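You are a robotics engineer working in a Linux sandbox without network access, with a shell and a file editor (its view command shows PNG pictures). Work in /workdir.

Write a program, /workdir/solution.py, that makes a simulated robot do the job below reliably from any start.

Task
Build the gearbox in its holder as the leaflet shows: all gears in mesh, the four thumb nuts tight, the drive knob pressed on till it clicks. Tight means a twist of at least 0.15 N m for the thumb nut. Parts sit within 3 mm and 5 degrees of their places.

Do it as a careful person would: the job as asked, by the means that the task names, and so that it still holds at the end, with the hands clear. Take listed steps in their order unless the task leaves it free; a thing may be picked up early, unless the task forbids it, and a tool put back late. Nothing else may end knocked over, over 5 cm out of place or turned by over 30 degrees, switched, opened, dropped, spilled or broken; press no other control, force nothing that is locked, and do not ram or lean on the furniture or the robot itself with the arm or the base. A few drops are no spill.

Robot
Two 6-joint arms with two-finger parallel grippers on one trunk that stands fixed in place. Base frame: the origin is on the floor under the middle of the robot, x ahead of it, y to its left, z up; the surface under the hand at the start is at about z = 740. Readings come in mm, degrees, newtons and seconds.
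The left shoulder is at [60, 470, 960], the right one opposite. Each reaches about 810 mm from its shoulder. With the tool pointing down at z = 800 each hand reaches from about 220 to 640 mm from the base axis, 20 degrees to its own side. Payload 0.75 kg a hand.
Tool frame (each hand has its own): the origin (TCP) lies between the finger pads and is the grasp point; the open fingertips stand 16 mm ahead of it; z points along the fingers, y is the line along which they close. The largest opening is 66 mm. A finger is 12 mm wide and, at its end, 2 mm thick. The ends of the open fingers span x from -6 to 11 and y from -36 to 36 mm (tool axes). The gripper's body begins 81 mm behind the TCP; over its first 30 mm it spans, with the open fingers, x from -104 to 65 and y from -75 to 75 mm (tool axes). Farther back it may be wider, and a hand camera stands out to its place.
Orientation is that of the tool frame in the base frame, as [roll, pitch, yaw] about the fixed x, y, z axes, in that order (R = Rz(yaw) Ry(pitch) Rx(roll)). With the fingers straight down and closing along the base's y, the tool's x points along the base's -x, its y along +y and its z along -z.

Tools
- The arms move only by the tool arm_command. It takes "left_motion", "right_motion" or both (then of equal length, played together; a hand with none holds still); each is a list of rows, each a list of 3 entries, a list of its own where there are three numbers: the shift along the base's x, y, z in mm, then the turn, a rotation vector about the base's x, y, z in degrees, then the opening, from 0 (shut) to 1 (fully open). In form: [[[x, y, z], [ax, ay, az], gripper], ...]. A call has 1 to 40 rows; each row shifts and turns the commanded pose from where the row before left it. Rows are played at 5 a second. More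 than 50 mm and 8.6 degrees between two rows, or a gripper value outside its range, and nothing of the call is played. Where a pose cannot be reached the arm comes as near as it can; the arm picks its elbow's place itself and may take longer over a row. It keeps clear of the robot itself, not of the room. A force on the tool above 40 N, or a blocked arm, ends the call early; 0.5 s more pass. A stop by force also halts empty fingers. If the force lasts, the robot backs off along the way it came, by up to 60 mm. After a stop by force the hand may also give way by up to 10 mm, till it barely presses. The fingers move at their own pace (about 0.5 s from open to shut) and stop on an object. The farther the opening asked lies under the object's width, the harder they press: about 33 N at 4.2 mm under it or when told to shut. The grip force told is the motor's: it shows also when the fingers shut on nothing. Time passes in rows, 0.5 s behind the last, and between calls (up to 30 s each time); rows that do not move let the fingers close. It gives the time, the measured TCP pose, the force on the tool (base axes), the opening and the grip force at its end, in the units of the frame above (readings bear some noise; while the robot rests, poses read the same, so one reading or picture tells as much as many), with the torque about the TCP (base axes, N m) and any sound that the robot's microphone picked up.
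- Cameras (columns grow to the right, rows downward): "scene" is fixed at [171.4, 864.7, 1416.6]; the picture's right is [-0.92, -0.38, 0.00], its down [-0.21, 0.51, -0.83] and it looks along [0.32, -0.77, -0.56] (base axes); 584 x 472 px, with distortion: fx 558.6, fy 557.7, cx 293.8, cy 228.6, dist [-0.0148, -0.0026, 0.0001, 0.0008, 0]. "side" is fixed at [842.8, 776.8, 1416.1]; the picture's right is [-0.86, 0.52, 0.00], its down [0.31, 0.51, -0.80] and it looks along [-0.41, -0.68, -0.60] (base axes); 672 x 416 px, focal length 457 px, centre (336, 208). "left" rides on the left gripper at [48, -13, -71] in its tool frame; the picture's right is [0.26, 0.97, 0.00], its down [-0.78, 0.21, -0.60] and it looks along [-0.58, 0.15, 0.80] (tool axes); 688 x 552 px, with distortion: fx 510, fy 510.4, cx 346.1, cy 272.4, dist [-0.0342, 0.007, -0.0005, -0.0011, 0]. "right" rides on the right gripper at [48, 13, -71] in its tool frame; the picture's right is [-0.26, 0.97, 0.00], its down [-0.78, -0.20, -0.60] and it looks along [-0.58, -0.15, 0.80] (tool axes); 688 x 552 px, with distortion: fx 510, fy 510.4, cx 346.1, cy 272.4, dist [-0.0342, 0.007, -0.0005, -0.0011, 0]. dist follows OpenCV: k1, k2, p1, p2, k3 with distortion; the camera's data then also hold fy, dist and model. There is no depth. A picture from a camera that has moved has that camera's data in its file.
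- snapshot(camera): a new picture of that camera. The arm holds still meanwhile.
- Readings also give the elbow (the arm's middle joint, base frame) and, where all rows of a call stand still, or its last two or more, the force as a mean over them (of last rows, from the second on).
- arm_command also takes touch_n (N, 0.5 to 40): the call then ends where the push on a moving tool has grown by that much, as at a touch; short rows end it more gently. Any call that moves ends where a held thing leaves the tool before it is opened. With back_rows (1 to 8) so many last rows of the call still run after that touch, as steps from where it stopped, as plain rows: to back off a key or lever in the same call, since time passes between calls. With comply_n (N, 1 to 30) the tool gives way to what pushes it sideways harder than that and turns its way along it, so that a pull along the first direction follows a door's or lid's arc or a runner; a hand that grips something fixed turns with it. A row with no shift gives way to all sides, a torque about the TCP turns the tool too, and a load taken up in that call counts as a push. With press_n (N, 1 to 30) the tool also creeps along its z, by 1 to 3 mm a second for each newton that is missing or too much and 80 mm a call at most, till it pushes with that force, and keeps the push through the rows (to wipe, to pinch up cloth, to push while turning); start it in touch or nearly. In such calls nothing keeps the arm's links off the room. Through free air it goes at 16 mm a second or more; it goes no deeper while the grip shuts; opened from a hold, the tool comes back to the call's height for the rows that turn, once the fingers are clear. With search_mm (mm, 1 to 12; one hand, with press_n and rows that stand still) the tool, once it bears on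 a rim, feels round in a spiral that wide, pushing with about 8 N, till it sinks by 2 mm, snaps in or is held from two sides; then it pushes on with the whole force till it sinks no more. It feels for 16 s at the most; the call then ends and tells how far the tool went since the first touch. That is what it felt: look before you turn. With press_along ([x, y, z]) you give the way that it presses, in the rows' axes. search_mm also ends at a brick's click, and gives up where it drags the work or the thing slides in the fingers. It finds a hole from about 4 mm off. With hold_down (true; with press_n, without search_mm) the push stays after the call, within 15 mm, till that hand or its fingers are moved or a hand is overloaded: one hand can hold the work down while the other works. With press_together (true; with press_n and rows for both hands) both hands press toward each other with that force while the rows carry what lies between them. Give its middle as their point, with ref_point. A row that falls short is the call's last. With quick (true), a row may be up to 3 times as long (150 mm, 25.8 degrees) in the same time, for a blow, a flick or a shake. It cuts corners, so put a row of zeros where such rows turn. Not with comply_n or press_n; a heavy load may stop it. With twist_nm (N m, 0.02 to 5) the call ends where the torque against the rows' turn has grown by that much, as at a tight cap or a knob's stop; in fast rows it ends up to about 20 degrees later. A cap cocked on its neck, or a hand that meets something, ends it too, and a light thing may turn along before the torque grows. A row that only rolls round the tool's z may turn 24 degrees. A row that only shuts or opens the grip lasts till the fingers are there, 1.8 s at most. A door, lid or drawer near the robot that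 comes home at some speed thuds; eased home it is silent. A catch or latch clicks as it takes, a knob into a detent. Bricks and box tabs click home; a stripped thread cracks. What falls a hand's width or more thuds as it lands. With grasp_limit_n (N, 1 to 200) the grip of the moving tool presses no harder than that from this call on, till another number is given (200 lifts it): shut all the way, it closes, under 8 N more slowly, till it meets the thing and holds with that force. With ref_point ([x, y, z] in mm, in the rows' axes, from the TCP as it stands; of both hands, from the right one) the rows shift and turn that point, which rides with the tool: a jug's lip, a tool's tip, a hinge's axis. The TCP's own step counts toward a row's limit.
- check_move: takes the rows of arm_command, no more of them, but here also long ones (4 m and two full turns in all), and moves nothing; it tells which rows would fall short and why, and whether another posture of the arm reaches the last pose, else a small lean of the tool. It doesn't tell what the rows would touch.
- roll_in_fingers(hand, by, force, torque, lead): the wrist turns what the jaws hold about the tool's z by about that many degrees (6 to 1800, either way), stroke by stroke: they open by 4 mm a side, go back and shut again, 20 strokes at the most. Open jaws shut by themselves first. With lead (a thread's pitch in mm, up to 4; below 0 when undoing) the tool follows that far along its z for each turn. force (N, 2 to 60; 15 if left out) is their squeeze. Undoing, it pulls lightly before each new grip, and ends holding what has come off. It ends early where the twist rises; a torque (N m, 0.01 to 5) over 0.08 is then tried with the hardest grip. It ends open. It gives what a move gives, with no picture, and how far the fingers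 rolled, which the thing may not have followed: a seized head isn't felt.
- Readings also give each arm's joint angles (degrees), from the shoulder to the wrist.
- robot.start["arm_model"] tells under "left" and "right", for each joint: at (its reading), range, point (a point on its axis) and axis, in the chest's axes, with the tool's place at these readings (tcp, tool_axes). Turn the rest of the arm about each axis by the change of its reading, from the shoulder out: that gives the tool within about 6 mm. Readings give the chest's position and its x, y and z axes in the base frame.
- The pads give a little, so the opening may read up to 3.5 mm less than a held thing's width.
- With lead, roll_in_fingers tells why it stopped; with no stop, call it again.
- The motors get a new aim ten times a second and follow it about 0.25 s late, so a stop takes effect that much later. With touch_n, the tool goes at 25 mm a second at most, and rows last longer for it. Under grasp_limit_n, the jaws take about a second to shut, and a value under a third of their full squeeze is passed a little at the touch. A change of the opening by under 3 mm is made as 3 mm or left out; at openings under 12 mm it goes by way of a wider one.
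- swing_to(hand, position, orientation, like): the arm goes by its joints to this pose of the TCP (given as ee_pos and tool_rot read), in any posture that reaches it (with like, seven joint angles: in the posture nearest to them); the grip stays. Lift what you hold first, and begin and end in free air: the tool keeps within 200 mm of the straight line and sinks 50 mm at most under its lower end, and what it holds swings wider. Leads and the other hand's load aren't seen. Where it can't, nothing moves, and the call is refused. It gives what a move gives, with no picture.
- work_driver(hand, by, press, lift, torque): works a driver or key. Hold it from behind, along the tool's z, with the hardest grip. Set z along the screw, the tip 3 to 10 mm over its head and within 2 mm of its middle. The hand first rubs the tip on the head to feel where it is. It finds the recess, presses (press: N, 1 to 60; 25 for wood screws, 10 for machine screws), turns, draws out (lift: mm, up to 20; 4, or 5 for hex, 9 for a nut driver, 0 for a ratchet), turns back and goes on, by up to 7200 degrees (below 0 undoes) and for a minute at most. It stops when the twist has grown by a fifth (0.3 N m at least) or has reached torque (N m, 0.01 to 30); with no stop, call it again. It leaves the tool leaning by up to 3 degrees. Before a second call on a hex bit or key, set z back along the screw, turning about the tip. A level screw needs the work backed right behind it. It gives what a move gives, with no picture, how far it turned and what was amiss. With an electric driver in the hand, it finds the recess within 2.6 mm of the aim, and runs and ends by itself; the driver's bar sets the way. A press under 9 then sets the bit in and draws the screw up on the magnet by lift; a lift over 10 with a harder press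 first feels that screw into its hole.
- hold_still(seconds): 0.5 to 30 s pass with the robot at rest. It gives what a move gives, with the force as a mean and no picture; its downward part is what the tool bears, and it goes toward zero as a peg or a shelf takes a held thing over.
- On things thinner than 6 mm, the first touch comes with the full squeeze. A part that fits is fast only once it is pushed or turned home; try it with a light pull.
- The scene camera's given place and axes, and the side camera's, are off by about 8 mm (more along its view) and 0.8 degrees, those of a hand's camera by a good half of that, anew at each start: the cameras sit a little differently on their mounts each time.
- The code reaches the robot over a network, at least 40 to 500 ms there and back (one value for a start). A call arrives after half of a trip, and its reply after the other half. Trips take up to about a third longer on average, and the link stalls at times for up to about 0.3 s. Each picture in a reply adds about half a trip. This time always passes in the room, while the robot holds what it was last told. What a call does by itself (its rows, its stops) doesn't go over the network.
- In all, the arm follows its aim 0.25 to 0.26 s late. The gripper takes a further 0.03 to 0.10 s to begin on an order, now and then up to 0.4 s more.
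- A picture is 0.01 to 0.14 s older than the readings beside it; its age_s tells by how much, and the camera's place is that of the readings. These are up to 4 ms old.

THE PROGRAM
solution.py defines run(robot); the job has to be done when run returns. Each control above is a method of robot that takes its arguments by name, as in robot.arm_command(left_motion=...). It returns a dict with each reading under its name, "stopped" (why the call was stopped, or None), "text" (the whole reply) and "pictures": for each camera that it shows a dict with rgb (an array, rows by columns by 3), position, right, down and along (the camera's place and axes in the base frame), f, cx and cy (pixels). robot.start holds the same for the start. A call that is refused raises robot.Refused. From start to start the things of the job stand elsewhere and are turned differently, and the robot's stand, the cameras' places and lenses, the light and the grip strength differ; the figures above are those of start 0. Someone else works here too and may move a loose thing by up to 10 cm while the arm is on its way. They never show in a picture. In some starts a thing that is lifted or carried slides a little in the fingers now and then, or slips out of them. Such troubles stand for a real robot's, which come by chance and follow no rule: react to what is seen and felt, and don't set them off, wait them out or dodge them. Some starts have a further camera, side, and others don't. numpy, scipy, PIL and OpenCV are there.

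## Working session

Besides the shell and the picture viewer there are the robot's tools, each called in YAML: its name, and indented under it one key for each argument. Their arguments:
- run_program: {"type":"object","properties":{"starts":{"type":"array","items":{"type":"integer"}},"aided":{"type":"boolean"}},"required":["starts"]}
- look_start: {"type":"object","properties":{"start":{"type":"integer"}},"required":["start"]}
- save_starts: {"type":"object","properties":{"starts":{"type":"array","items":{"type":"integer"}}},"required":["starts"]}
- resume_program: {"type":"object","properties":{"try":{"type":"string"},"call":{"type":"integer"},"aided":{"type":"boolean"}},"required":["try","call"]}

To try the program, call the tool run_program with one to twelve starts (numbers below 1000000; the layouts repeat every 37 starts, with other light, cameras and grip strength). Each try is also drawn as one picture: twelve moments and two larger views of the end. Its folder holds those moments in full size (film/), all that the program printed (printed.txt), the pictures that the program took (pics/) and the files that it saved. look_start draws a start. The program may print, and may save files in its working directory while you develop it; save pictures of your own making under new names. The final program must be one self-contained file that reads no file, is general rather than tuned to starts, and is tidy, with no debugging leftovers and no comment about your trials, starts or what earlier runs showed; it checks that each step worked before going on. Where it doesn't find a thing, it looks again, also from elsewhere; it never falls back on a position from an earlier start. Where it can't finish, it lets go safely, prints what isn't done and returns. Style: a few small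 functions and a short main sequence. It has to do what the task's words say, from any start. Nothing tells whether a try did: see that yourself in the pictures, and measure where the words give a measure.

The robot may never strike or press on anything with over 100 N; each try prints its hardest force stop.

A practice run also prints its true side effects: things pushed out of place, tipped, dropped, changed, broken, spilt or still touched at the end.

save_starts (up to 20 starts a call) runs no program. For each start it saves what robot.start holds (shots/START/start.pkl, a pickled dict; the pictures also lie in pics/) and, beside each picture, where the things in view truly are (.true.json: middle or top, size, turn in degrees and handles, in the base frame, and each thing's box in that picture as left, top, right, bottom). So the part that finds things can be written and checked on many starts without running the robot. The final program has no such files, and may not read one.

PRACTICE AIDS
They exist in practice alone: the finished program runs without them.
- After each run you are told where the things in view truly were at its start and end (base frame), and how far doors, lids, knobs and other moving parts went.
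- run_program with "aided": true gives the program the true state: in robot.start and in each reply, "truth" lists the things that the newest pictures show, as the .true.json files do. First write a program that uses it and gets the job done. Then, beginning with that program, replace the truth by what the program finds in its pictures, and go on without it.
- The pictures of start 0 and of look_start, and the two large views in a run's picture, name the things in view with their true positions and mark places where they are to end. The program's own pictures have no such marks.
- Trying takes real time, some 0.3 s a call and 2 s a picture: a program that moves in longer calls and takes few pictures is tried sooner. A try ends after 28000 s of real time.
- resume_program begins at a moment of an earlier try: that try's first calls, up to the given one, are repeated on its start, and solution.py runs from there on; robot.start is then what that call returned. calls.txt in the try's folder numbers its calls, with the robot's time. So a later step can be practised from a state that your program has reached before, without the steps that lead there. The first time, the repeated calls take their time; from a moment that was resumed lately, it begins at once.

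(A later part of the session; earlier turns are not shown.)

```bash
cd /workdir/dev && cat vis.py
```

```text
from contextlib import suppress
from itertools import product

import cv2
import numpy as np
from scipy.spatial import ConvexHull
from scipy.spatial.transform import Rotation


def frame(pos=(0, 0, 0), rot=None):
    T = np.eye(4)
    T[:3, 3] = pos
    if rot is not None:
        T[:3, :3] = rot
    return T


def turn(x=0.0, y=0.0, z=0.0):
    return frame(rot=Rotation.from_rotvec([x, y, z], degrees=True).as_matrix())


def shift(x=0.0, y=0.0, z=0.0):
    return frame((x, y, z))


def inv(T):
    return frame(-T[:3, :3].T @ T[:3, 3], T[:3, :3].T)


def apply(T, P):
    return np.asarray(P, float) @ T[:3, :3].T + T[:3, 3]


def twist(T):
    return np.r_[T[:3, 3], Rotation.from_matrix(T[:3, :3]).as_rotvec(degrees=True)]


def untwist(v):
    return shift(*v[:3]) @ turn(*v[3:])


def yaw_of(T):
    return np.degrees(np.arctan2(T[1, 0] - T[0, 1], T[0, 0] + T[1, 1]))


def tilt_of(T):
    return np.degrees(np.arccos(np.clip(T[2, 2], -1, 1)))


def upright(T):
    return shift(*T[:3, 3]) @ turn(z=yaw_of(T))


def wrap(angle, period=360):
    return (angle + period / 2) % period - period / 2


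class Shape:
    """Edges that a part shows, and the solids that hide what lies behind it."""

    def __init__(self):
        self.points, self.tangents = np.zeros((0, 3)), np.zeros((0, 3))
        self.walls, self.tubes, self.hulls = np.zeros((0, 4)), [], []

    def edge(self, P, T):
        self.points, self.tangents = np.r_[self.points, P], np.r_[self.tangents, T]

    def circle(self, r, z, x=0.0, y=0.0, n=40):
        a = np.arange(n) * 2 * np.pi / n
        self.edge(np.c_[x + r * np.cos(a), y + r * np.sin(a), np.full(n, z)], np.c_[-np.sin(a), np.cos(a), 0 * a])

    def line(self, p, q, n):
        p, q = np.array(p, float), np.array(q, float)
        self.edge(p + np.outer((np.arange(n) + 0.5) / n, q - p), np.tile((q - p) / np.linalg.norm(q - p), (n, 1)))

    def wall(self, r, z0, z1, x=0.0, y=0.0, n=6):
        z = z0 + (np.arange(n) + 0.5) / n * (z1 - z0)
        self.walls = np.r_[self.walls, np.c_[np.full(n, x), np.full(n, y), z, np.full(n, r)]]

    def tube(self, r, z0, z1, x=0.0, y=0.0, bore=0.0):
        self.tubes.append((x, y, r, bore, z0, z1))

    def drum(self, r, z0, z1, x=0.0, y=0.0, bore=0.0, n=32):
        self.circle(r, z1, x, y, n)
        self.circle(r, z0, x, y, n)
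        self.wall(r, z0, z1, x, y, n // 6)
        self.tube(r, z0, z1, x, y, bore)
        if bore:
            self.circle(bore, z1, x, y, n * 2 // 3)

    def pin(self, z0, z1, x=0.0, y=0.0):
        """A steel pin with a chamfered top."""
        self.drum(3.9, z0, z1 - 1.4, x, y, n=12)
        self.wall(3.9, z0, z1 - 1.4, x, y, 8)
        self.circle(2.65, z1, x, y, 12)
        self.tube(2.65, z1 - 1.6, z1, x, y)

    def gear(self, height):
        """Twelve teeth with pointed ends, one of them along x."""
        self.tube(9.5, 0, height)
        lo, hi = 1.4, height - 1.4
        for k in range(12):
            T = turn(z=30 * k)
            self.hull(apply(T, [(r, s * w, z) for r, w in ((9, 1.6), (11.8, 1.6), (13.6, 0.55)) for s in (-1, 1) for z in (lo, hi)]))
            for s in (-1, 1):
                self.line(*apply(T, [(13.6, 0.55 * s, lo), (13.6, 0.55 * s, hi)]), 3)
                self.line(*apply(T, [(10, 0.95 * s, height), (12, 0.95 * s, height)]), 2)
                for z in (lo, hi):
                    self.line(*apply(T, [(11.8, 1.6 * s, z), (13.6, 0.55 * s, z)]), 1)
                    self.line(*apply(T, [(10, 1.6 * s, z), (11.8, 1.6 * s, z)]), 1)

    def hull(self, corners):
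        self.hulls.append(np.unique(ConvexHull(corners).equations.round(6), axis=0))

    def box(self, hx, hy, z0, z1, x=0.0, y=0.0):
        self.hull([(x + i * hx, y + j * hy, z) for i in (-1, 1) for j in (-1, 1) for z in (z0, z1)])

    def add(self, other, z):
        """Take in another shape of round parts, raised by z."""
        self.edge(other.points + (0, 0, z), other.tangents)
        self.walls = np.r_[self.walls, other.walls + (0, 0, z, 0)]
        self.tubes += [(*tube[:4], tube[4] + z, tube[5] + z) for tube in other.tubes]

    def samples(self, eye):
        """Points and tangents of the edges, with the outlines of round walls, that the eye does not see end on."""
        d = eye[:2] - self.walls[:, :2]
        a, b = np.arctan2(d[:, 1], d[:, 0]), np.arccos(np.minimum(self.walls[:, 3] / np.hypot(*d.T), 1))
        sides = [self.walls[:, :3] + self.walls[:, 3:] * np.c_[np.cos(c), np.sin(c), 0 * c] for c in (a + b, a - b)]
        P, tangent = np.vstack([self.points] + sides), np.r_[self.tangents, np.tile([0, 0, 1.0], (2 * len(d), 1))]
        across = np.abs(((P - eye) * tangent).sum(1)) < 0.98 * np.linalg.norm(P - eye, axis=1)
        return P[across], tangent[across]

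    def hides(self, P, eye):
        """Which points lie behind this shape's solids; all in the shape's own frame."""
        D = eye - P
        span = np.linalg.norm(D, axis=1)
        D = D / span[:, None] + 1e-9
        hidden = np.zeros(len(P), bool)
        for x, y, r, bore, z0, z1 in self.tubes:
            t = (np.array([[z0 + 0.05], [z1 - 0.05]]) - P[:, 2]) / D[:, 2]
            lo, hi = np.maximum(t.min(0), 0), np.minimum(t.max(0), span)
            a, off = (D[:, :2] ** 2).sum(1), P[:, :2] - (x, y)
            mid = -(off * D[:, :2]).sum(1) / a
            miss = (off ** 2).sum(1) - mid ** 2 * a
            inside = []
            for radius in (r - 0.05, bore + 0.05):
                half = np.sqrt(np.maximum(radius ** 2 - miss, 0) / a)
                inside.append(np.maximum(np.minimum(hi, mid + half) - np.maximum(lo, mid - half), 0))
            hidden |= inside[0] - inside[1] > 0.2
        for planes in self.hulls:
            rate, gap = D @ planes[:, :3].T, P @ planes[:, :3].T + planes[:, 3] + 0.05
            t = -gap / rate
            lo = np.maximum(np.where(rate < 0, t, -1e9).max(1), 0)
            hidden |= np.minimum(np.where(rate > 0, t, 1e9).min(1), span) - lo > 0.2
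        return hidden


class Picture:
    """One camera picture; poses handed to it are in the camera's frame."""

    def __init__(self, data):
        self.rgb = np.ascontiguousarray(data['rgb'])
        self.focal = np.array([data['f'], data.get('fy', data['f'])])
        self.centre = np.array([data['cx'], data['cy']])
        self.dist = np.array(data.get('dist', np.zeros(5)), float)
        self.size = np.array(self.rgb.shape[1::-1])
        self.smooth = cv2.GaussianBlur(self.rgb.astype(np.float32), (0, 0), 0.7)
        self._slopes = None

    def project(self, P):
        x, y = (P[:, :2] / np.maximum(P[:, 2:], 1.0)).T
        k1, k2, p1, p2, _ = self.dist
        r2 = np.minimum(x * x + y * y, 2.0)
        k = 1 + k1 * r2 + k2 * r2 * r2
        return self.centre + self.focal * np.c_[x * k + 2 * p1 * x * y + p2 * (r2 + 2 * x * x),
                                                y * k + 2 * p2 * x * y + p1 * (r2 + 2 * y * y)]

    def rays(self, uv):
        K = np.array([[self.focal[0], 0, self.centre[0]], [0, self.focal[1], self.centre[1]], [0, 0, 1]])
        flat = cv2.undistortPoints(np.array(uv, float).reshape(-1, 1, 2), K, self.dist).reshape(-1, 2)
        return np.c_[flat, np.ones(len(flat))]

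    def colours(self, uv):
        uv = uv.astype(np.float32)
        flat = uv.reshape(len(uv), -1, 2)
        out = cv2.remap(self.smooth, flat[..., 0], flat[..., 1], cv2.INTER_LINEAR, borderMode=cv2.BORDER_REPLICATE)
        return out.reshape(uv.shape[:-1] + (3,))

    def outline(self, shape, T, others=()):
        """Index, point, pixel and picture normal of each edge sample that is in plain view."""
        eye = inv(T)[:3, 3]
        P, tangent = shape.samples(eye)
        C = apply(T, P)
        uv = self.project(C)
        along = self.project(apply(T, P + 0.1 * tangent)) - uv
        length = np.linalg.norm(along, axis=1)
        seen = (C[:, 2] > 20) & (uv > 4).all(1) & (uv < self.size - 5).all(1)
        seen[seen] = ~shape.hides(P[seen], eye)
        for other, U in others:
            seen[seen] = ~other.hides(apply(inv(U), C[seen]), inv(U)[:3, 3])
        return np.flatnonzero(seen), P[seen], uv[seen], along[seen, ::-1] * (1, -1) / length[seen, None]

    def find_edges(self, uv, normal, reach):
        """Offset along each normal to the likeliest colour step, and that step's strength."""
        s = np.arange(-np.ceil(reach) - 1, np.ceil(reach) + 1.1, 0.5)
        line = uv[:, None] + s[:, None] * normal[:, None]
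        side = normal[:, None, ::-1] * (1, -1)
        profile = sum(self.colours(line + k * side) for k in (-1.2, 0, 1.2)) / 3
        step = np.linalg.norm(profile[:, 2:] - profile[:, :-2], axis=2)
        light = np.sqrt(profile[:, 2:-2].mean(2) + 25) / 10
        peak = (step[:, 1:-1] >= step[:, 2:]) & (step[:, 1:-1] > step[:, :-2])
        merit = peak * np.sqrt(step[:, 1:-1] / light) * np.exp(-0.5 * (s[2:-2] / (0.7 * reach)) ** 2)
        best, rows = merit.argmax(1), np.arange(len(uv))
        a, b, c = (step[rows, best + k] for k in range(3))
        offset = s[best + 2] + 0.25 * (a - c) / np.minimum(a - 2 * b + c, -1e-6)
        found = merit[rows, best] > 0
        return offset * found, b * found / light[rows, best]

    def slopes(self):
        """Half-size maps of how strongly the colour changes in each of eight directions."""
        if self._slopes is None:
            small = np.sqrt(cv2.pyrDown(self.smooth) + 10)
            gx, gy = (cv2.Sobel(small, cv2.CV_32F, *d, scale=0.125) for d in ((1, 0), (0, 1)))
            maps = [np.linalg.norm(gx * np.cos(a) + gy * np.sin(a), axis=2) for a in np.arange(8) * np.pi / 8]
            sharp = [np.minimum(np.maximum(maps[i] - maps[(i + 4) % 8], 0), 0.7) for i in range(8)]
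            self._slopes = [cv2.GaussianBlur(cv2.dilate(m, np.ones((3, 3))), (0, 0), 1.0).astype(np.float32) for m in sharp]
        return self._slopes

    def search(self, shape, guesses, reach, others=()):
        """The guesses, each swung about the camera to where its outline matches best; best first."""
        k = int(reach // 2) + 1
        maps = [np.pad(m, k) for m in self.slopes()]
        found = []
        for T in guesses:
            _, P, uv, normal = self.outline(shape, T, others)
            if len(uv) < 12:
                continue
            pick = slice(None, None, 1 + len(uv) // 250)
            bins = np.round(np.arctan2(normal[pick, 1], normal[pick, 0]) * 8 / np.pi).astype(int) % 8
            score = sum(maps[b][v:v + 2 * k + 1, u:u + 2 * k + 1] for b, (u, v) in zip(bins, (uv[pick] / 2).round().astype(int)))
            move = 2.0 * (np.array(np.unravel_index(score.argmax(), score.shape))[::-1] - k)
            a, b = (r / np.linalg.norm(r) for r in self.rays([uv.mean(0), uv.mean(0) + move]))
            found.append((score.max() / len(bins), turn(*np.degrees(np.cross(a, b))) @ T))
        return sorted(found, key=lambda f: -f[0])

    def fit(self, shape, T, spread, others=(), reaches=(6, 4, 3, 2, 2), prior=None, about=np.eye(4)):
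        """Pose whose edges lie on the picture's, held near the prior by spread (mm, degrees) in a frame on the shape.

        Also gives the share of the visible edge that was matched, and the pose's information matrix."""
        prior = T if prior is None else prior
        hold = np.array([twist(inv(about) @ untwist(e) @ about) for e in 0.01 * np.eye(6)]) * 100 / spread
        hold = hold @ hold.T
        share, info = 0.0, hold
        for reach in reaches:
            _, P, uv, normal = self.outline(shape, T, others)
            if len(P) < 12:
                return T, 0.0, hold
            offset, strength = self.find_edges(uv, normal, reach)
            goal = uv + offset[:, None] * normal
            trust = np.clip((strength - 1.5) / 5, 0, 1)
            for _ in range(3):
                C = apply(T, P)
                miss = ((goal - self.project(C)) * normal).sum(1)
                g = normal * self.focal / C[:, 2:]
                g = np.c_[g, -(g * C[:, :2]).sum(1) / C[:, 2]] @ T[:3, :3]
                J = np.c_[g, np.radians(np.cross(P, g))]
                w = trust / (1 + (miss / (0.2 * reach + 0.1)) ** 2)
                info = J.T @ (J * w[:, None]) + hold
                T = T @ untwist(np.linalg.solve(info, J.T @ (w * miss) + hold @ twist(inv(T) @ prior)))
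            share = float(np.mean((np.abs(miss) < 1.0) & (strength > 2.5)))
        return T, share, info
```

```bash
cd /workdir/dev && cat arm.py parts.py
```

```text
from vis import *

JOINT_AXES = (2, 1, 1, 0, 1, 0)
JOINT_LIMITS = np.array([[-170, -100, 5, -100, 9, -165], [170, 69.2, 172, 100, 120, 165]])
MASSES = ((1, (12, 0, 205), 0.79), (2, (105, 0, 0), 0.32), (3, (51, 0, 0), 0.41), (4, (47, 0, 0), 0.12), (5, (0, 0, 0), 0.7))
# Degrees by which each joint's aim has to lead it: always, per N m of load, in moving, and per N m in moving.
LEADS = np.array([[0, 0, 0.17, 0], [0, -0.19, 0.5, 0.085], [0, -0.13, 0.22, 0.055],
                  [0, -0.8, 0.1, 0.2], [0, -0.75, 0.1, 0.2], [0, 0, 0.14, 0]])
LEAD_SPREAD = np.array([[0.03, 0, 0.06, 0], [0.15, 0.03, 0.15, 0.025], [0.1, 0.03, 0.1, 0.02],
                        [0.05, 0.4, 0.05, 0.1], [0.05, 0.25, 0.05, 0.1], [0.03, 0, 0.05, 0]])
LEAST_STEP = np.array([0.05, 0.1, 0.15, 0.2, 0.12, 0.2])
BREAKAWAY = np.array([0.25, 0.3, 0.5, 0.7, 0.7, 0.7])
RELUCTANCE = np.array([0.02, 0.02, 3, 0.1, 0.05, 0.002])


class Setback(Exception):
    """Something went amiss that another try may mend."""


def links(q):
    """Frames of the six joints and of the tool, from the shoulder."""
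    frames, T = [], np.eye(4)
    for axis, angle, (x, z) in zip(JOINT_AXES, np.radians(q - (0, 0, 90, 0, 0, 0)),
                                   ((0, 0), (0, 0), (59.55, 300), (200, 0), (100, 0), (105, 0))):
        step, i, j = shift(x, 0, z), (axis + 1) % 3, (axis + 2) % 3
        step[i, i] = step[j, j] = np.cos(angle)
        step[j, i], step[i, j] = np.sin(angle), -np.sin(angle)
        T = T @ step
        frames.append(T)
    return frames + [T @ np.array([[0, 0, 1, 95.0], [0, 1, 0, 0], [-1, 0, 0, 0], [0, 0, 0, 1]])]


def jacobian(q, point=(0, 0, 0)):
    """Shift (mm) of a point of the tool and its turn (degrees), in base axes, for each degree of each joint."""
    frames = links(q)
    axes = np.array([T[:3, a] for T, a in zip(frames, JOINT_AXES)])
    arms = apply(frames[-1], point) - [T[:3, 3] for T in frames[:6]]
    return np.c_[np.radians(np.cross(axes, arms)), axes].T


def gravity(q):
    """Torque (N m) that the arm's weight puts on each joint."""
    frames = links(q)
    pulls = [(k, apply(frames[k], centre), 9.81e-3 * mass) for k, centre, mass in MASSES]
    return np.array([sum(weight * ((p[0] - T[0, 3]) * T[1, axis] - (p[1] - T[1, 3]) * T[0, axis]) for k, p, weight in pulls if k >= j)
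                     for j, (T, axis) in enumerate(zip(frames, JOINT_AXES))])


def solve_joints(T):
    """Joint angles for a tool pose given from the shoulder, and how far the wrist is stretched (mm)."""
    wrist = T[:3, 3] - 200 * T[:3, 2]
    upper, far = np.hypot(59.55, 300), np.linalg.norm(wrist)
    at_shoulder = np.arccos(np.clip((upper ** 2 + far ** 2 - 300 ** 2) / (2 * upper * far), -1, 1))
    at_elbow = np.arccos(np.clip((far ** 2 - upper ** 2 - 300 ** 2) / (2 * upper * 300), -1, 1))
    kink = np.arctan2(59.55, 300)
    waist, shoulder = np.arctan2(wrist[1], wrist[0]), np.arccos(wrist[2] / far) - at_shoulder - kink
    c, s = np.cos(waist), np.sin(waist)
    cp, sp = np.sin(shoulder + at_elbow + kink), -np.cos(shoulder + at_elbow + kink)
    R = np.array([[c * cp, s * cp, -sp], [-s, c, 0], [c * sp, s * sp, cp]]) @ T[:3, :3]
    return np.degrees([waist, shoulder, at_elbow + kink, np.arctan2(R[1, 2], -R[2, 2]),
                       np.arccos(np.clip(R[0, 2], -1, 1)), np.arctan2(R[0, 1], -R[0, 0])]), far


def gap(A, B):
    """Shift and turn, in base axes, that take pose A to pose B."""
    return np.r_[B[:3, 3] - A[:3, 3], twist(frame(rot=B[:3, :3] @ A[:3, :3].T))[3:]]


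def nudge(J, miss):
    """Steps of the shoulder, and of as few other joints as will do, that take up a miss."""
    ways = []
    for used in product((0, 1), (1,), *4 * [(0, 1)]):
        A = J * used
        step = np.linalg.solve(A.T @ A + 0.01 * np.eye(6), A.T @ miss)
        if np.delete(np.abs(step) >= LEAST_STEP * used, 1).all():
            ways.append((np.sum((miss - A @ step) ** 2) + 0.5 * np.sum((A * LEAST_STEP) ** 2) + 0.01 * step @ step, step))
    return min(ways, key=lambda way: way[0])[1]


def leaning(heading, lean):
    """Tool orientation with the fingers down, tipped by lean toward the heading; they close level."""
    return turn(z=heading) @ turn(y=180 - lean)


def heading_of(T):
    return yaw_of(T @ turn(y=-180))


def told_pose(position, orientation):
    return frame(position, Rotation.from_euler('xyz', orientation, degrees=True).as_matrix())


def camera_pose(data):
    U, _, V = np.linalg.svd(np.array([data['right'], data['down'], data['along']]).T)
    return frame(data['position'], U @ V)


class Arm:
    """One arm. Poses are true ones: the arm's build errors, its sag and its friction are made up for here."""

    def __init__(self, robot, name):
        self.robot, self.name = robot, name
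        start = robot.start
        self.shoulder = np.add(start['chest position'], start['arm_model'][name]['point'][1])
        self.side = 1 if name == 'left' else -1
        self.signs = np.array([-self.side, 1, 1, -self.side, 1, -self.side])
        self.given_mount = untwist(np.array([48.1, -12.8, -70.8, -31.14, -23.97, 72.44]) if name == 'left' else
                                   np.array([48.1, 12.8, -70.8, -25.67, -33.36, 100.79]))
        self.leads, self.doubts = LEADS.copy(), np.array([np.diag(spread ** 2) for spread in LEAD_SPREAD])
        self.set_errors(np.zeros(17))
        self.opening, self.anchored, self.heard = 66.0, False, []
        self.read(start)
        self.command = self.motor_pose(self.at_ease())

    def set_errors(self, errors):
        """Errors of the six joint zeros, of the camera's mount (six) and of the arm's foot (five)."""
        self.errors, self.zeros = errors, errors[:6]
        self.mount = self.given_mount @ untwist(errors[6:12])
        self.foot = shift(*self.shoulder) @ untwist(np.r_[errors[12:], 0])

    def motor_pose(self, q):
        return shift(*self.shoulder) @ links(q)[-1]

    def pose_at(self, q):
        return self.foot @ links(q + self.zeros)[-1]

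    @property
    def pose(self):
        return self.pose_at(self.q)

    def joints_for(self, T):
        return solve_joints(inv(self.foot) @ T)[0] - self.zeros

    def strain(self, T):
        """How hard this pose is on the arm: 0 well within its limits, endless beyond them."""
        q, far = solve_joints(inv(self.foot) @ T)
        q = q - self.zeros
        if far > 602 or (q < JOINT_LIMITS[0]).any() or (q > JOINT_LIMITS[1]).any():
            return np.inf
        return max(far - 570, 0) / 15 + max(far - 590, 0) / 2 + max(q[1] - 66, 0) + max(24 - q[4], 0) / 6

    def bearing(self, point):
        return np.degrees(np.arctan2(point[1] - self.shoulder[1], point[0] - self.shoulder[0]))

    def swing(self, T):
        """How far the tool's heading is turned from the way in which the arm points."""
        return wrap(heading_of(T) - self.bearing(T[:3, 3]))

    def match_joints(self, q, T, weight):
        """Joint angles near these that give the pose, which is the finer reading."""
        J, W = jacobian(q), np.square([1, 1, 1, weight, weight, weight])
        return q + np.linalg.solve(J.T @ (J * W[:, None]) + np.eye(6), J.T @ (W * gap(self.motor_pose(q), T)))

    def read(self, reply):
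        told = told_pose(reply[self.name + '_ee_pos'], reply[self.name + '_tool_rot'])
        self.angles = reply[self.name + '_joint angles']
        self.q = self.match_joints(np.array(self.angles)[[0, 1, 3, 4, 5, 6]] * self.signs, told, 1)
        self.width, self.push = reply[self.name + '_width'], reply[self.name + '_contact_force'][2]
        self.moment = np.array(reply[self.name + '_moment'])
        self.heard += [reply['heard']] if reply.get('heard') else []
        self.reply = reply

    def look(self):
        data = self.robot.snapshot(camera=self.name)['pictures'][self.name]
        told = frame(self.motor_pose(self.q)[:3, 3], (camera_pose(data) @ inv(self.given_mount))[:3, :3])
        self.q = self.match_joints(self.q, told, 10)
        return data

    def terms(self, q, way, push=0):
        load = gravity(q) + (push * np.degrees(jacobian(q)[2]) / 1000 if push else 0)
        return np.c_[np.ones(6), load, way, way * np.abs(load)]

    def aim_for(self, q, way, push=0):
        """Aims that bring the joints to q, each moving its way (0: at rest), while the tool bears down with push."""
        return q + (self.leads * self.terms(q, way, push)).sum(1)

    def at_ease(self):
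        return self.aim_for(self.q, np.zeros(6))

    def learn(self, way):
        """Take note of the leads at which the joints that went these ways have come to rest."""
        for j, x in enumerate(self.terms(self.q, way)):
            if way[j]:
                P = self.doubts[j] + np.diag((0.15 * LEAD_SPREAD[j]) ** 2)
                gain = P @ x / (x @ P @ x + 0.18 ** 2)
                self.leads[j] += gain * np.clip(self.aim[j] - self.q[j] - x @ self.leads[j], -0.6, 0.6)
                self.doubts[j] = P - np.outer(gain, x @ P)

    def anchor(self):
        """Swing to where the tool is anyway, so that rows start from a known command."""
        if not self.anchored:
            T = self.motor_pose(self.at_ease())
            position, orientation = T[:3, 3].round(1), Rotation.from_matrix(T[:3, :3]).as_euler('xyz', degrees=True).round(1)
            try:
                self.read(self.robot.swing_to(hand=self.name, position=position.tolist(), orientation=orientation.tolist(), like=self.angles))
                self.command, self.anchored = told_pose(position, orientation), not self.reply['stopped']
            except self.robot.Refused:
                pass

    def rows_to(self, T, longest):
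        """Rows that take the command to this pose; they are rounded as the robot rounds them."""
        step, rows = gap(self.command, T), []
        for left in range(int(max(np.linalg.norm(step[:3]) / 49, np.linalg.norm(step[3:]) / 8.5) / longest) + 1, 0, -1):
            step = gap(self.command, T) / left
            move, spin = step[:3].round(1), step[3:].round(2)
            self.command = frame(self.command[:3, 3] + move, (turn(*spin) @ self.command)[:3, :3])
            rows.append([move.tolist(), spin.tolist(), min(self.opening / 66, 1.0)])
        return rows

    def play(self, aims, opening=None, after=0, **options):
        """Send joint aims as rows of the arm's command; the opening changes after so many of them."""
        rows = []
        for k, aim in enumerate(aims):
            if opening is not None and k == after:
                self.opening = float(opening)
            rows += self.rows_to(self.motor_pose(aim), 3 if options.get('quick') else 1)
        self.aim = aims[-1]
        for k in range(0, len(rows), 40):
            self.read(self.robot.arm_command(**{self.name + '_motion': rows[k:k + 40]}, **options))
            if self.reply['stopped']:
                self.command, self.anchored = self.motor_pose(self.q), False
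                raise Setback(f'the {self.name} arm {self.reply["stopped"]}')

    def path(self, A, B, speed):
        """Poses from A to B, swinging about the shoulder, a row apart and easing in and out."""
        ends = []
        for T in (A, B):
            bearing = self.bearing(T[:3, 3])
            place = apply(turn(z=-bearing), T[:3, 3] - self.shoulder)
            ends.append(np.r_[bearing, place, self.swing(T), twist(turn(y=-180) @ turn(z=-heading_of(T)) @ T)[3:]])
        whole, step = gap(A, B), ends[1] - ends[0]
        n = int(max(np.linalg.norm(whole[:3]) / speed, np.linalg.norm(whole[3:]) / 6, abs(step[4]) / 7)) + 2
        t = np.arange(1, n + 1) / n
        return [shift(*self.shoulder) @ turn(z=v[0]) @ shift(*v[1:4]) @ leaning(v[4], 0) @ turn(*v[5:])
                for v in ends[0] + np.outer(t - 0.4 * np.sin(2 * np.pi * t) / (2 * np.pi), step)]

    def aims_along(self, poses, push=0):
        """Aims that lead through these poses, and how far each joint has then gone since it last turned round."""
        aims, last, run = [], self.q, np.zeros(6)
        for goal in map(self.joints_for, poses):
            run, last = np.where((goal - last) * run > 0, run, 0) + goal - last, goal
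            aims.append(self.aim_for(goal, np.sign(run) * (np.abs(run) > 0.08), push))
        return aims, run

    def move(self, *poses, speed=35, settle=True, **options):
        """Go through free air, by way of these poses."""
        self.anchor()
        aims, run = self.aims_along([U for A, B in zip((self.pose,) + poses, poses) for U in self.path(A, B, speed)])
        self.play(aims + settle * aims[-1:], **options)
        if settle:
            say('   move', self.aim - self.q - (self.leads * self.terms(self.q, np.sign(run))).sum(1), np.sign(run) * (np.abs(run) > 0.8), twist(inv(poses[-1]) @ self.pose)[:3], 'F %.1f' % self.push)  # dev
            self.learn(np.sign(run) * (np.abs(run) > 0.8))

    def grip(self, opening, **options):
        """Move the fingers alone, with the joints at ease."""
        self.play(2 * [self.at_ease()], opening, after=1, **options)

    def line_up(self, T, point, lever, within):
        """Nudge the joints till a swing of the shoulder alone would bring the tool's point down to its place at T.

        The lever (mm) is how far from that point a wrong yaw tells."""
        q, weights = self.joints_for(T), np.array([1, 1, 1, 0.6, 0.6, np.radians(lever)])
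        q[1] += 7 / jacobian(q, point)[2, 1]
        if apply(self.pose, point)[2] - apply(T, point)[2] > 11:
            self.move(self.pose_at(q), speed=5)
        for tries in range(8):
            J = jacobian(self.q + self.zeros, point)
            miss = np.r_[apply(T, point) - apply(self.pose, point), gap(self.pose, T)[3:]]
            left = miss - J[:, 1] * miss[2] / J[2, 1]
            amiss, askew = np.hypot(*left[:2]) + lever * abs(np.radians(left[5])), np.hypot(*left[3:5]) > 0.9 + 0.1 * tries
            say('   line', (turn(z=-self.q[0])[:3, :3] @ left[:3])[:2], left[3:], 'h %.1f' % -miss[2], 'F %.1f' % self.push)  # dev
            if amiss > 25:
                raise Setback(f'the {self.name} arm does not get there')
            step = nudge(J * weights[:, None], miss * weights)
            height = step[1] * -J[2, 1]
            step[1] = 0 if 3.5 < height < 12 else (7 - height) / J[2, 1]
            way = np.sign(step) * (np.abs(step) > LEAST_STEP)
            if amiss < within + 0.08 * tries and not askew or not way.any() or tries == 7:
                return
            aim, kick = self.aim_for(self.q + step * np.abs(way), way), way * np.maximum(BREAKAWAY - np.abs(step), 0)
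            self.play([aim + kick, aim - 0.4 * kick, aim - 0.4 * kick])

    def sink(self, depth, toward=None, push=0):
        """Lower the tool by its shoulder; the other joints rest, or go to the pose given. Gives whether it was free."""
        J = jacobian(self.q + self.zeros)
        step = np.zeros(6) if toward is None else self.joints_for(toward) - self.q
        step[1] += (-depth - J[2] @ step) / J[2, 1]
        way = np.sign(step) * (np.abs(step) > 1.7 * LEAST_STEP)
        way[1] = 1
        n = int(depth / 2.5) + 1
        aims = [self.aim_for(self.q + step * (k + 1) / n, way, push) for k in range(n)]
        self.play(aims + aims[-1:])
        if self.push < 4.5 and not push:
            self.learn(np.eye(6)[1])
        return self.push < 6

    def spiral(self, T, point, radius, rocking):
        """Bear down lightly while the tool's point goes twice round its place at T, rocking by so many degrees."""
        weights = np.array([1, 1, 1, 0.15, 0.15, 0.3])
        J = jacobian(self.q + self.zeros, point) * weights[:, None]
        steps = np.linalg.solve(J.T @ J + np.diag(RELUCTANCE), J.T) * weights
        centre = np.r_[(apply(T, point) - apply(self.pose, point))[:2], -1, 0, 0, gap(self.pose, T)[5]]
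        aims, last = [], self.q
        for k, r in enumerate([*np.linspace(radius - 0.8, radius, 16), 0]):
            q = self.q + steps @ (centre + (r * np.cos(k * np.pi / 4), r * np.sin(k * np.pi / 4), 0, 0, 0, rocking * np.sin(k * 1.18)))
            way, last = np.tanh((q - last) / 0.05), q
            way[1] = 1
            aims.append(self.aim_for(q, way, push=1.5))
        self.play(aims + aims[-1:])
from arm import *

TABLE, PLATE = 740.0, 754.2
STUDS = 35.355 * np.array([(1, 1), (-1, 1), (-1, -1), (1, -1)])
STUD_TOP, SHAFT_TOP = 84.2, 99.7
PAD = np.array([3.2, 0, 13])
PINS = 24 * np.array([(1, 0), (-0.5, 0.866), (-0.5, -0.866)])


def plate_shape():
    """The base plate with its studs, from the middle of its top."""
    m = Shape()
    for s in (-1, 1):
        m.line((50.1 * s, -45, 0), (50.1 * s, 45, 0), 30)
        m.line((-45, 50.1 * s, 0), (45, 50.1 * s, 0), 30)
    for x, y in STUDS:
        m.wall(2.9, 2, STUD_TOP - 4, x, y, 20)
        m.tube(2.9, 0, STUD_TOP - 3, x, y)
        m.circle(1.9, STUD_TOP, x, y, 12)
        m.circle(2.9, 0, x, y, 12)
    m.circle(12.3, 0)
    m.box(50.1, 50.1, -10, 0)
    return m


def holder_shape():
    """The base plate in its holder."""
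    m = plate_shape()
    for s in (-1, 1):
        m.line((64.9 * s, -68, -10), (64.9 * s, 68, -10), 20)
        m.line((-58, 74.9 * s, -10), (58, 74.9 * s, -10), 20)
    for x, y in np.sign(STUDS):
        m.circle(3.95, -9.55, 57.07 * x, 67.08 * y, 12)
    m.box(64.9, 74.9, -13, -10)
    return m


def loft(*levels):
    """Corners of a solid from its levels, each a z with the spans along x and y."""
    return np.array([(x, y, z) for z, *span in levels for x in span[:2] for y in span[2:]], float)


def finger_corners(width, side):
    """Corners of one finger in the tool's frame."""
    corners = loft((16.3, -1, 8.4, -0.1, 1.5), (-18, -23.4, 14.7, 3.5, 17.3), (-35, -30, 18, 5.2, 26), (-75, -32, 25, 5.2, 28))
    return (corners + (0, width / 2, 0)) * (1, side, 1)


def fingers_shape(width):
    m = Shape()
    for side in (-1, 1):
        m.hull(finger_corners(width, side))
    return m


def skin(corners):
    """Points about 5 mm apart on the faces of a solid, given as four corners for each of its levels."""
    rings = corners.reshape(-1, 4, 3)[:, [0, 1, 3, 2]]
    faces = [rings[0]] + [(a[k - 1], a[k], b[k], b[k - 1]) for a, b in zip(rings, rings[1:]) for k in range(4)]
    points = []
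    for a, b, c, d in faces:
        for u in np.linspace(0, 1, int(np.linalg.norm(c - d) / 5) + 2):
            points.append(np.linspace(a + u * (b - a), d + u * (c - d), int(np.linalg.norm(d - a) / 5) + 2))
    return np.vstack(points)


FINGER_SKIN = np.vstack([skin(finger_corners(0, 1)), skin(loft((-35, 15, 19, 6, 27), (-46, 15, 30, 6, 28), (-56, 15, 29, 6, 28)))])
RAIL = loft((-70, -20, 16, -76, 76), (-96, -23, 19, -76, 76))
WRIST = loft((-90, -30, 26, -33, 33), (-200, -30, 30, -30, 30))
CAMERA = loft((-63, 38, 47, 2, 24), (-69, 28, 57, 0, 26), (-80, 17, 65, 0, 26), (-93, 17, 55, -4, 22))
BRACKET = loft((-98, -106, -25, -24, 24), (-140, -106, -25, -24, 24))
BODY_SKIN = np.vstack([skin(solid) for solid in (RAIL, WRIST, CAMERA, BRACKET)])


def hand_skin(*openings):
    """Points on the right hand, with its fingers at each of these openings; the left hand is its mirror image."""
    return np.vstack([BODY_SKIN] + [(FINGER_SKIN + (0, w / 2, 0)) * (1, side, 1) for w in openings for side in (-1, 1)])


def clearance(points, posts):
    """How near the points come to upright cylinders (x, y, radius, top)."""
    posts = posts[(posts[:, :2] + posts[:, 2:3] + 20 > points[:, :2].min(0)).all(1) &
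                  (posts[:, :2] - posts[:, 2:3] - 20 < points[:, :2].max(0)).all(1)]
    points = points[points[:, 2] < posts[:, 3].max(initial=0) + 20]
    side = np.hypot(points[:, :1] - posts[:, 0], points[:, 1:2] - posts[:, 1]) - posts[:, 2]
    return np.maximum(side, points[:, 2:] - posts[:, 3]).min(initial=20)


def room_for(arm, T, hand, posts):
    return clearance(apply(T, hand * (1, -arm.side, 1)), posts)


def carrier_shape(disc, planets=0):
    """A carrier's disc and pins, with so many planets on them."""
    m = Shape()
    m.drum(28.9, disc - 7.1, disc, n=60)
    for x, y in PINS[planets:]:
        m.pin(disc, disc + 19.55, x, y)
    for x, y in PINS[:planets]:
        m.drum(7.47, disc + 12.1, disc + 21.1, x, y, 4.12)
        m.tube(13, disc, disc + 12, x, y)
    return m


def output_shape():
    m = carrier_shape(26.15)
    m.drum(12, 0, 9)
    m.tube(15, 9, 19)
    return m


def middle_shape():
    m = carrier_shape(28.8)
    m.gear(12.5)
    m.tube(7, 12.5, 21.7)
    return m


def planet_shape():
    m = Shape()
    m.gear(12.1)
    m.drum(7.47, 12.1, 21.1, bore=4.12)
    return m


def shaft_shape(foot):
    m = Shape()
    m.pin(foot, 52.5)
    return m


def sun_shape():
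    m = shaft_shape(22.7)
    m.gear(12.9)
    m.drum(6.9, 12.9, 22.7)
    return m


def housing_shape(height, bore):
    m = Shape()
    m.drum(44, 0, height, n=80)
    m.tubes[0] = (0, 0, 44, bore, 0, height)
    for x, y in STUDS:
        m.drum(6.97, 0, height, x, y, 3.29, 24)
    return m


def ring_shape():
    m = housing_shape(29.5, 38.7)
    m.circle(38.7, 0, n=60)
    for k in range(36):
        for s in (-1, 1):
            m.line(*apply(turn(z=10 * k), [(35, 0.62 * s, 29.5), (38.5, 1.7 * s, 29.5)]), 2)
    return m


def cover_shape():
    m = housing_shape(15.8, 0)
    m.drum(15.95, 15.8, 25.8, bore=11.95, n=40)
    m.circle(5.9, 19.2, n=20)
    return m


def bearing_shape():
    m = Shape()
    m.drum(10.97, 0, 7, bore=4.34)
    m.circle(9.41, 7)
    m.circle(6.03, 7, n=24)
    return m


def nut_shape():
    m = Shape()
    m.circle(11, 14)
    m.circle(3.31, 14, n=26)
    m.circle(11.3, 4.3)
    m.wall(11.3, 4.3, 14)
    m.tube(11, 4.3, 14, bore=3.31)
    m.drum(6.5, 0, 4.3, n=24)
    return m


def knob_shape():
    m = Shape()
    m.drum(24.05, 7.8, 19.8, n=60)
    m.tube(10, 0, 7.8)
    return m


class Part:
    """One kind of part, upright, from the middle of its foot.

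    colour: limits of hue, saturation and brightness (the table's is 1). period: the turn after which it looks
    the same, 0 if round. posts: upright cylinders (x, y, radius, top) that hold it, the first being its body.
    grip: the width between the pads, and the height of the fingertips. lever: the radius at which its turn has to fit."""

    def __init__(self, name, count, shape, colour, period, posts, grip, feet=(TABLE,)):
        self.name, self.count, self.shape, self.colour, self.period, self.feet = name, count, shape, colour, period, feet
        self.posts, (self.width, self.tips) = np.array(posts, float), grip
        self.radius, self.height = (np.hypot(*self.posts[:, :2].T) + self.posts[:, 2]).max(), self.posts[:, 3].max()
        self.lever = {0: 2, 90: 50}.get(period, 13)

    def yaws(self, step):
        return np.arange(0, self.period or 1, step)

    def copies(self):
        """The turns that leave the part as it is."""
        return [turn(z=a) for a in np.arange(0, 360, self.period or 10)]

    def grips(self, lean):
        """Poses of the tool, from the part, in which it can be gripped at this lean."""
        lowest = 3.3 * np.cos(np.radians(lean)) + 5.2 * np.sin(np.radians(lean))
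        tool = shift(z=self.tips + lowest) @ leaning(0, lean) @ shift(*-PAD)
        if self is RING:
            return [turn(z=a) @ shift(39.3) @ turn(z=b) @ tool for a in (-15, -5, 5, 15) for b in (-90, 90)]
        if self in CARRIERS:
            return [shift(*PINS[0]) @ turn(z=a) @ tool for a in range(80, 281, 10)]
        return [turn(z=a) @ tool for a in self.yaws(10)]

    def firm_grips(self, lean):
        """The grips that close along a carrier's radius, so that a push on its gear cannot tip it in the fingers."""
        return [grip for grip in self.grips(lean) if abs(grip[0, 1]) > 0.97]

    def corner_grips(self, lean):
        """Grips for a small part in a corner: the wide open hand stands to one side of it, and one finger draws it in."""
        aside, tool = (66 - self.width) / 2 - 4.5, shift(z=-self.tips) @ self.grips(lean)[0]
        return [turn(z=a) @ shift(0, side * aside, self.tips + 0.6) @ turn(x=-side * cant) @ tool
                for side in (-1, 1) for cant in (0, 6) for a in np.arange(0, self.period or 10, 2.5)]

    def posts_at(self, T):
        tops = apply(T, np.c_[self.posts[:, :2], self.posts[:, 3]])
        return np.c_[tops[:, :2], self.posts[:, 2], tops[:, 2]]


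HOLDER = holder_shape()
ORANGE = (14, 29, 0.63, 1, 0.5, 9)
OUTPUT = Part('output carrier', 1, output_shape(), ORANGE, 120, [(0, 0, 29, 26.2)] + [(x, y, 3.9, 45.7) for x, y in PINS], (7.8, 33))
MIDDLE = Part('middle carrier', 1, middle_shape(), (208, 236, 0.5, 1, 0.3, 9), 120,
              [(0, 0, 29, 28.8)] + [(x, y, 3.9, 48.4) for x, y in PINS], (7.8, 35.5))
RING = Part('ring gear', 2, ring_shape(), (-30, 330, 0, 0.27, 0.36, 1.3), 90,
            [(0, 0, 44, 29.5)] + [(x, y, 7, 29.5) for x, y in STUDS], (9.4, 19))
PLANET = Part('planet gear', 6, planet_shape(), (41, 60, 0.7, 1, 0.3, 9), 30, [(0, 0, 7.5, 21.1), (0, 0, 13.6, 12.1)], (15, 13.6))
SUN = Part('sun gear', 1, sun_shape(), (-15, 13, 0.62, 1, 0.2, 9), 30, [(0, 0, 3.9, 52.5), (0, 0, 7, 22.7), (0, 0, 13.6, 13)], (7.8, 30))
COVER = Part('cover', 1, cover_shape(), (155, 195, 0.45, 1, 0.15, 9), 90,
             [(0, 0, 16, 25.8), (0, 0, 44, 15.8)] + [(x, y, 7, 15.8) for x, y in STUDS], (31.9, 17.3))
BEARING = Part('ball bearing', 1, bearing_shape(), (208, 240, 0.33, 1, 0.3, 9), 0, [(0, 0, 11, 7)], (22, 2), (TABLE + 16, TABLE))
NUT = Part('thumb nut', 4, nut_shape(), (-30, 330, 0, 0.5, 0, 0.5), 0, [(0, 0, 11, 14)], (22, 4.8))
KNOB = Part('drive knob', 1, knob_shape(), ORANGE, 0, [(0, 0, 24.3, 19.8)], (48.3, 9))
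PARTS = (OUTPUT, MIDDLE, RING, PLANET, SUN, COVER, BEARING, NUT, KNOB)
GEARS, SMALL, CARRIERS = (MIDDLE, PLANET, SUN), (PLANET, SUN, NUT), (OUTPUT, MIDDLE)
```

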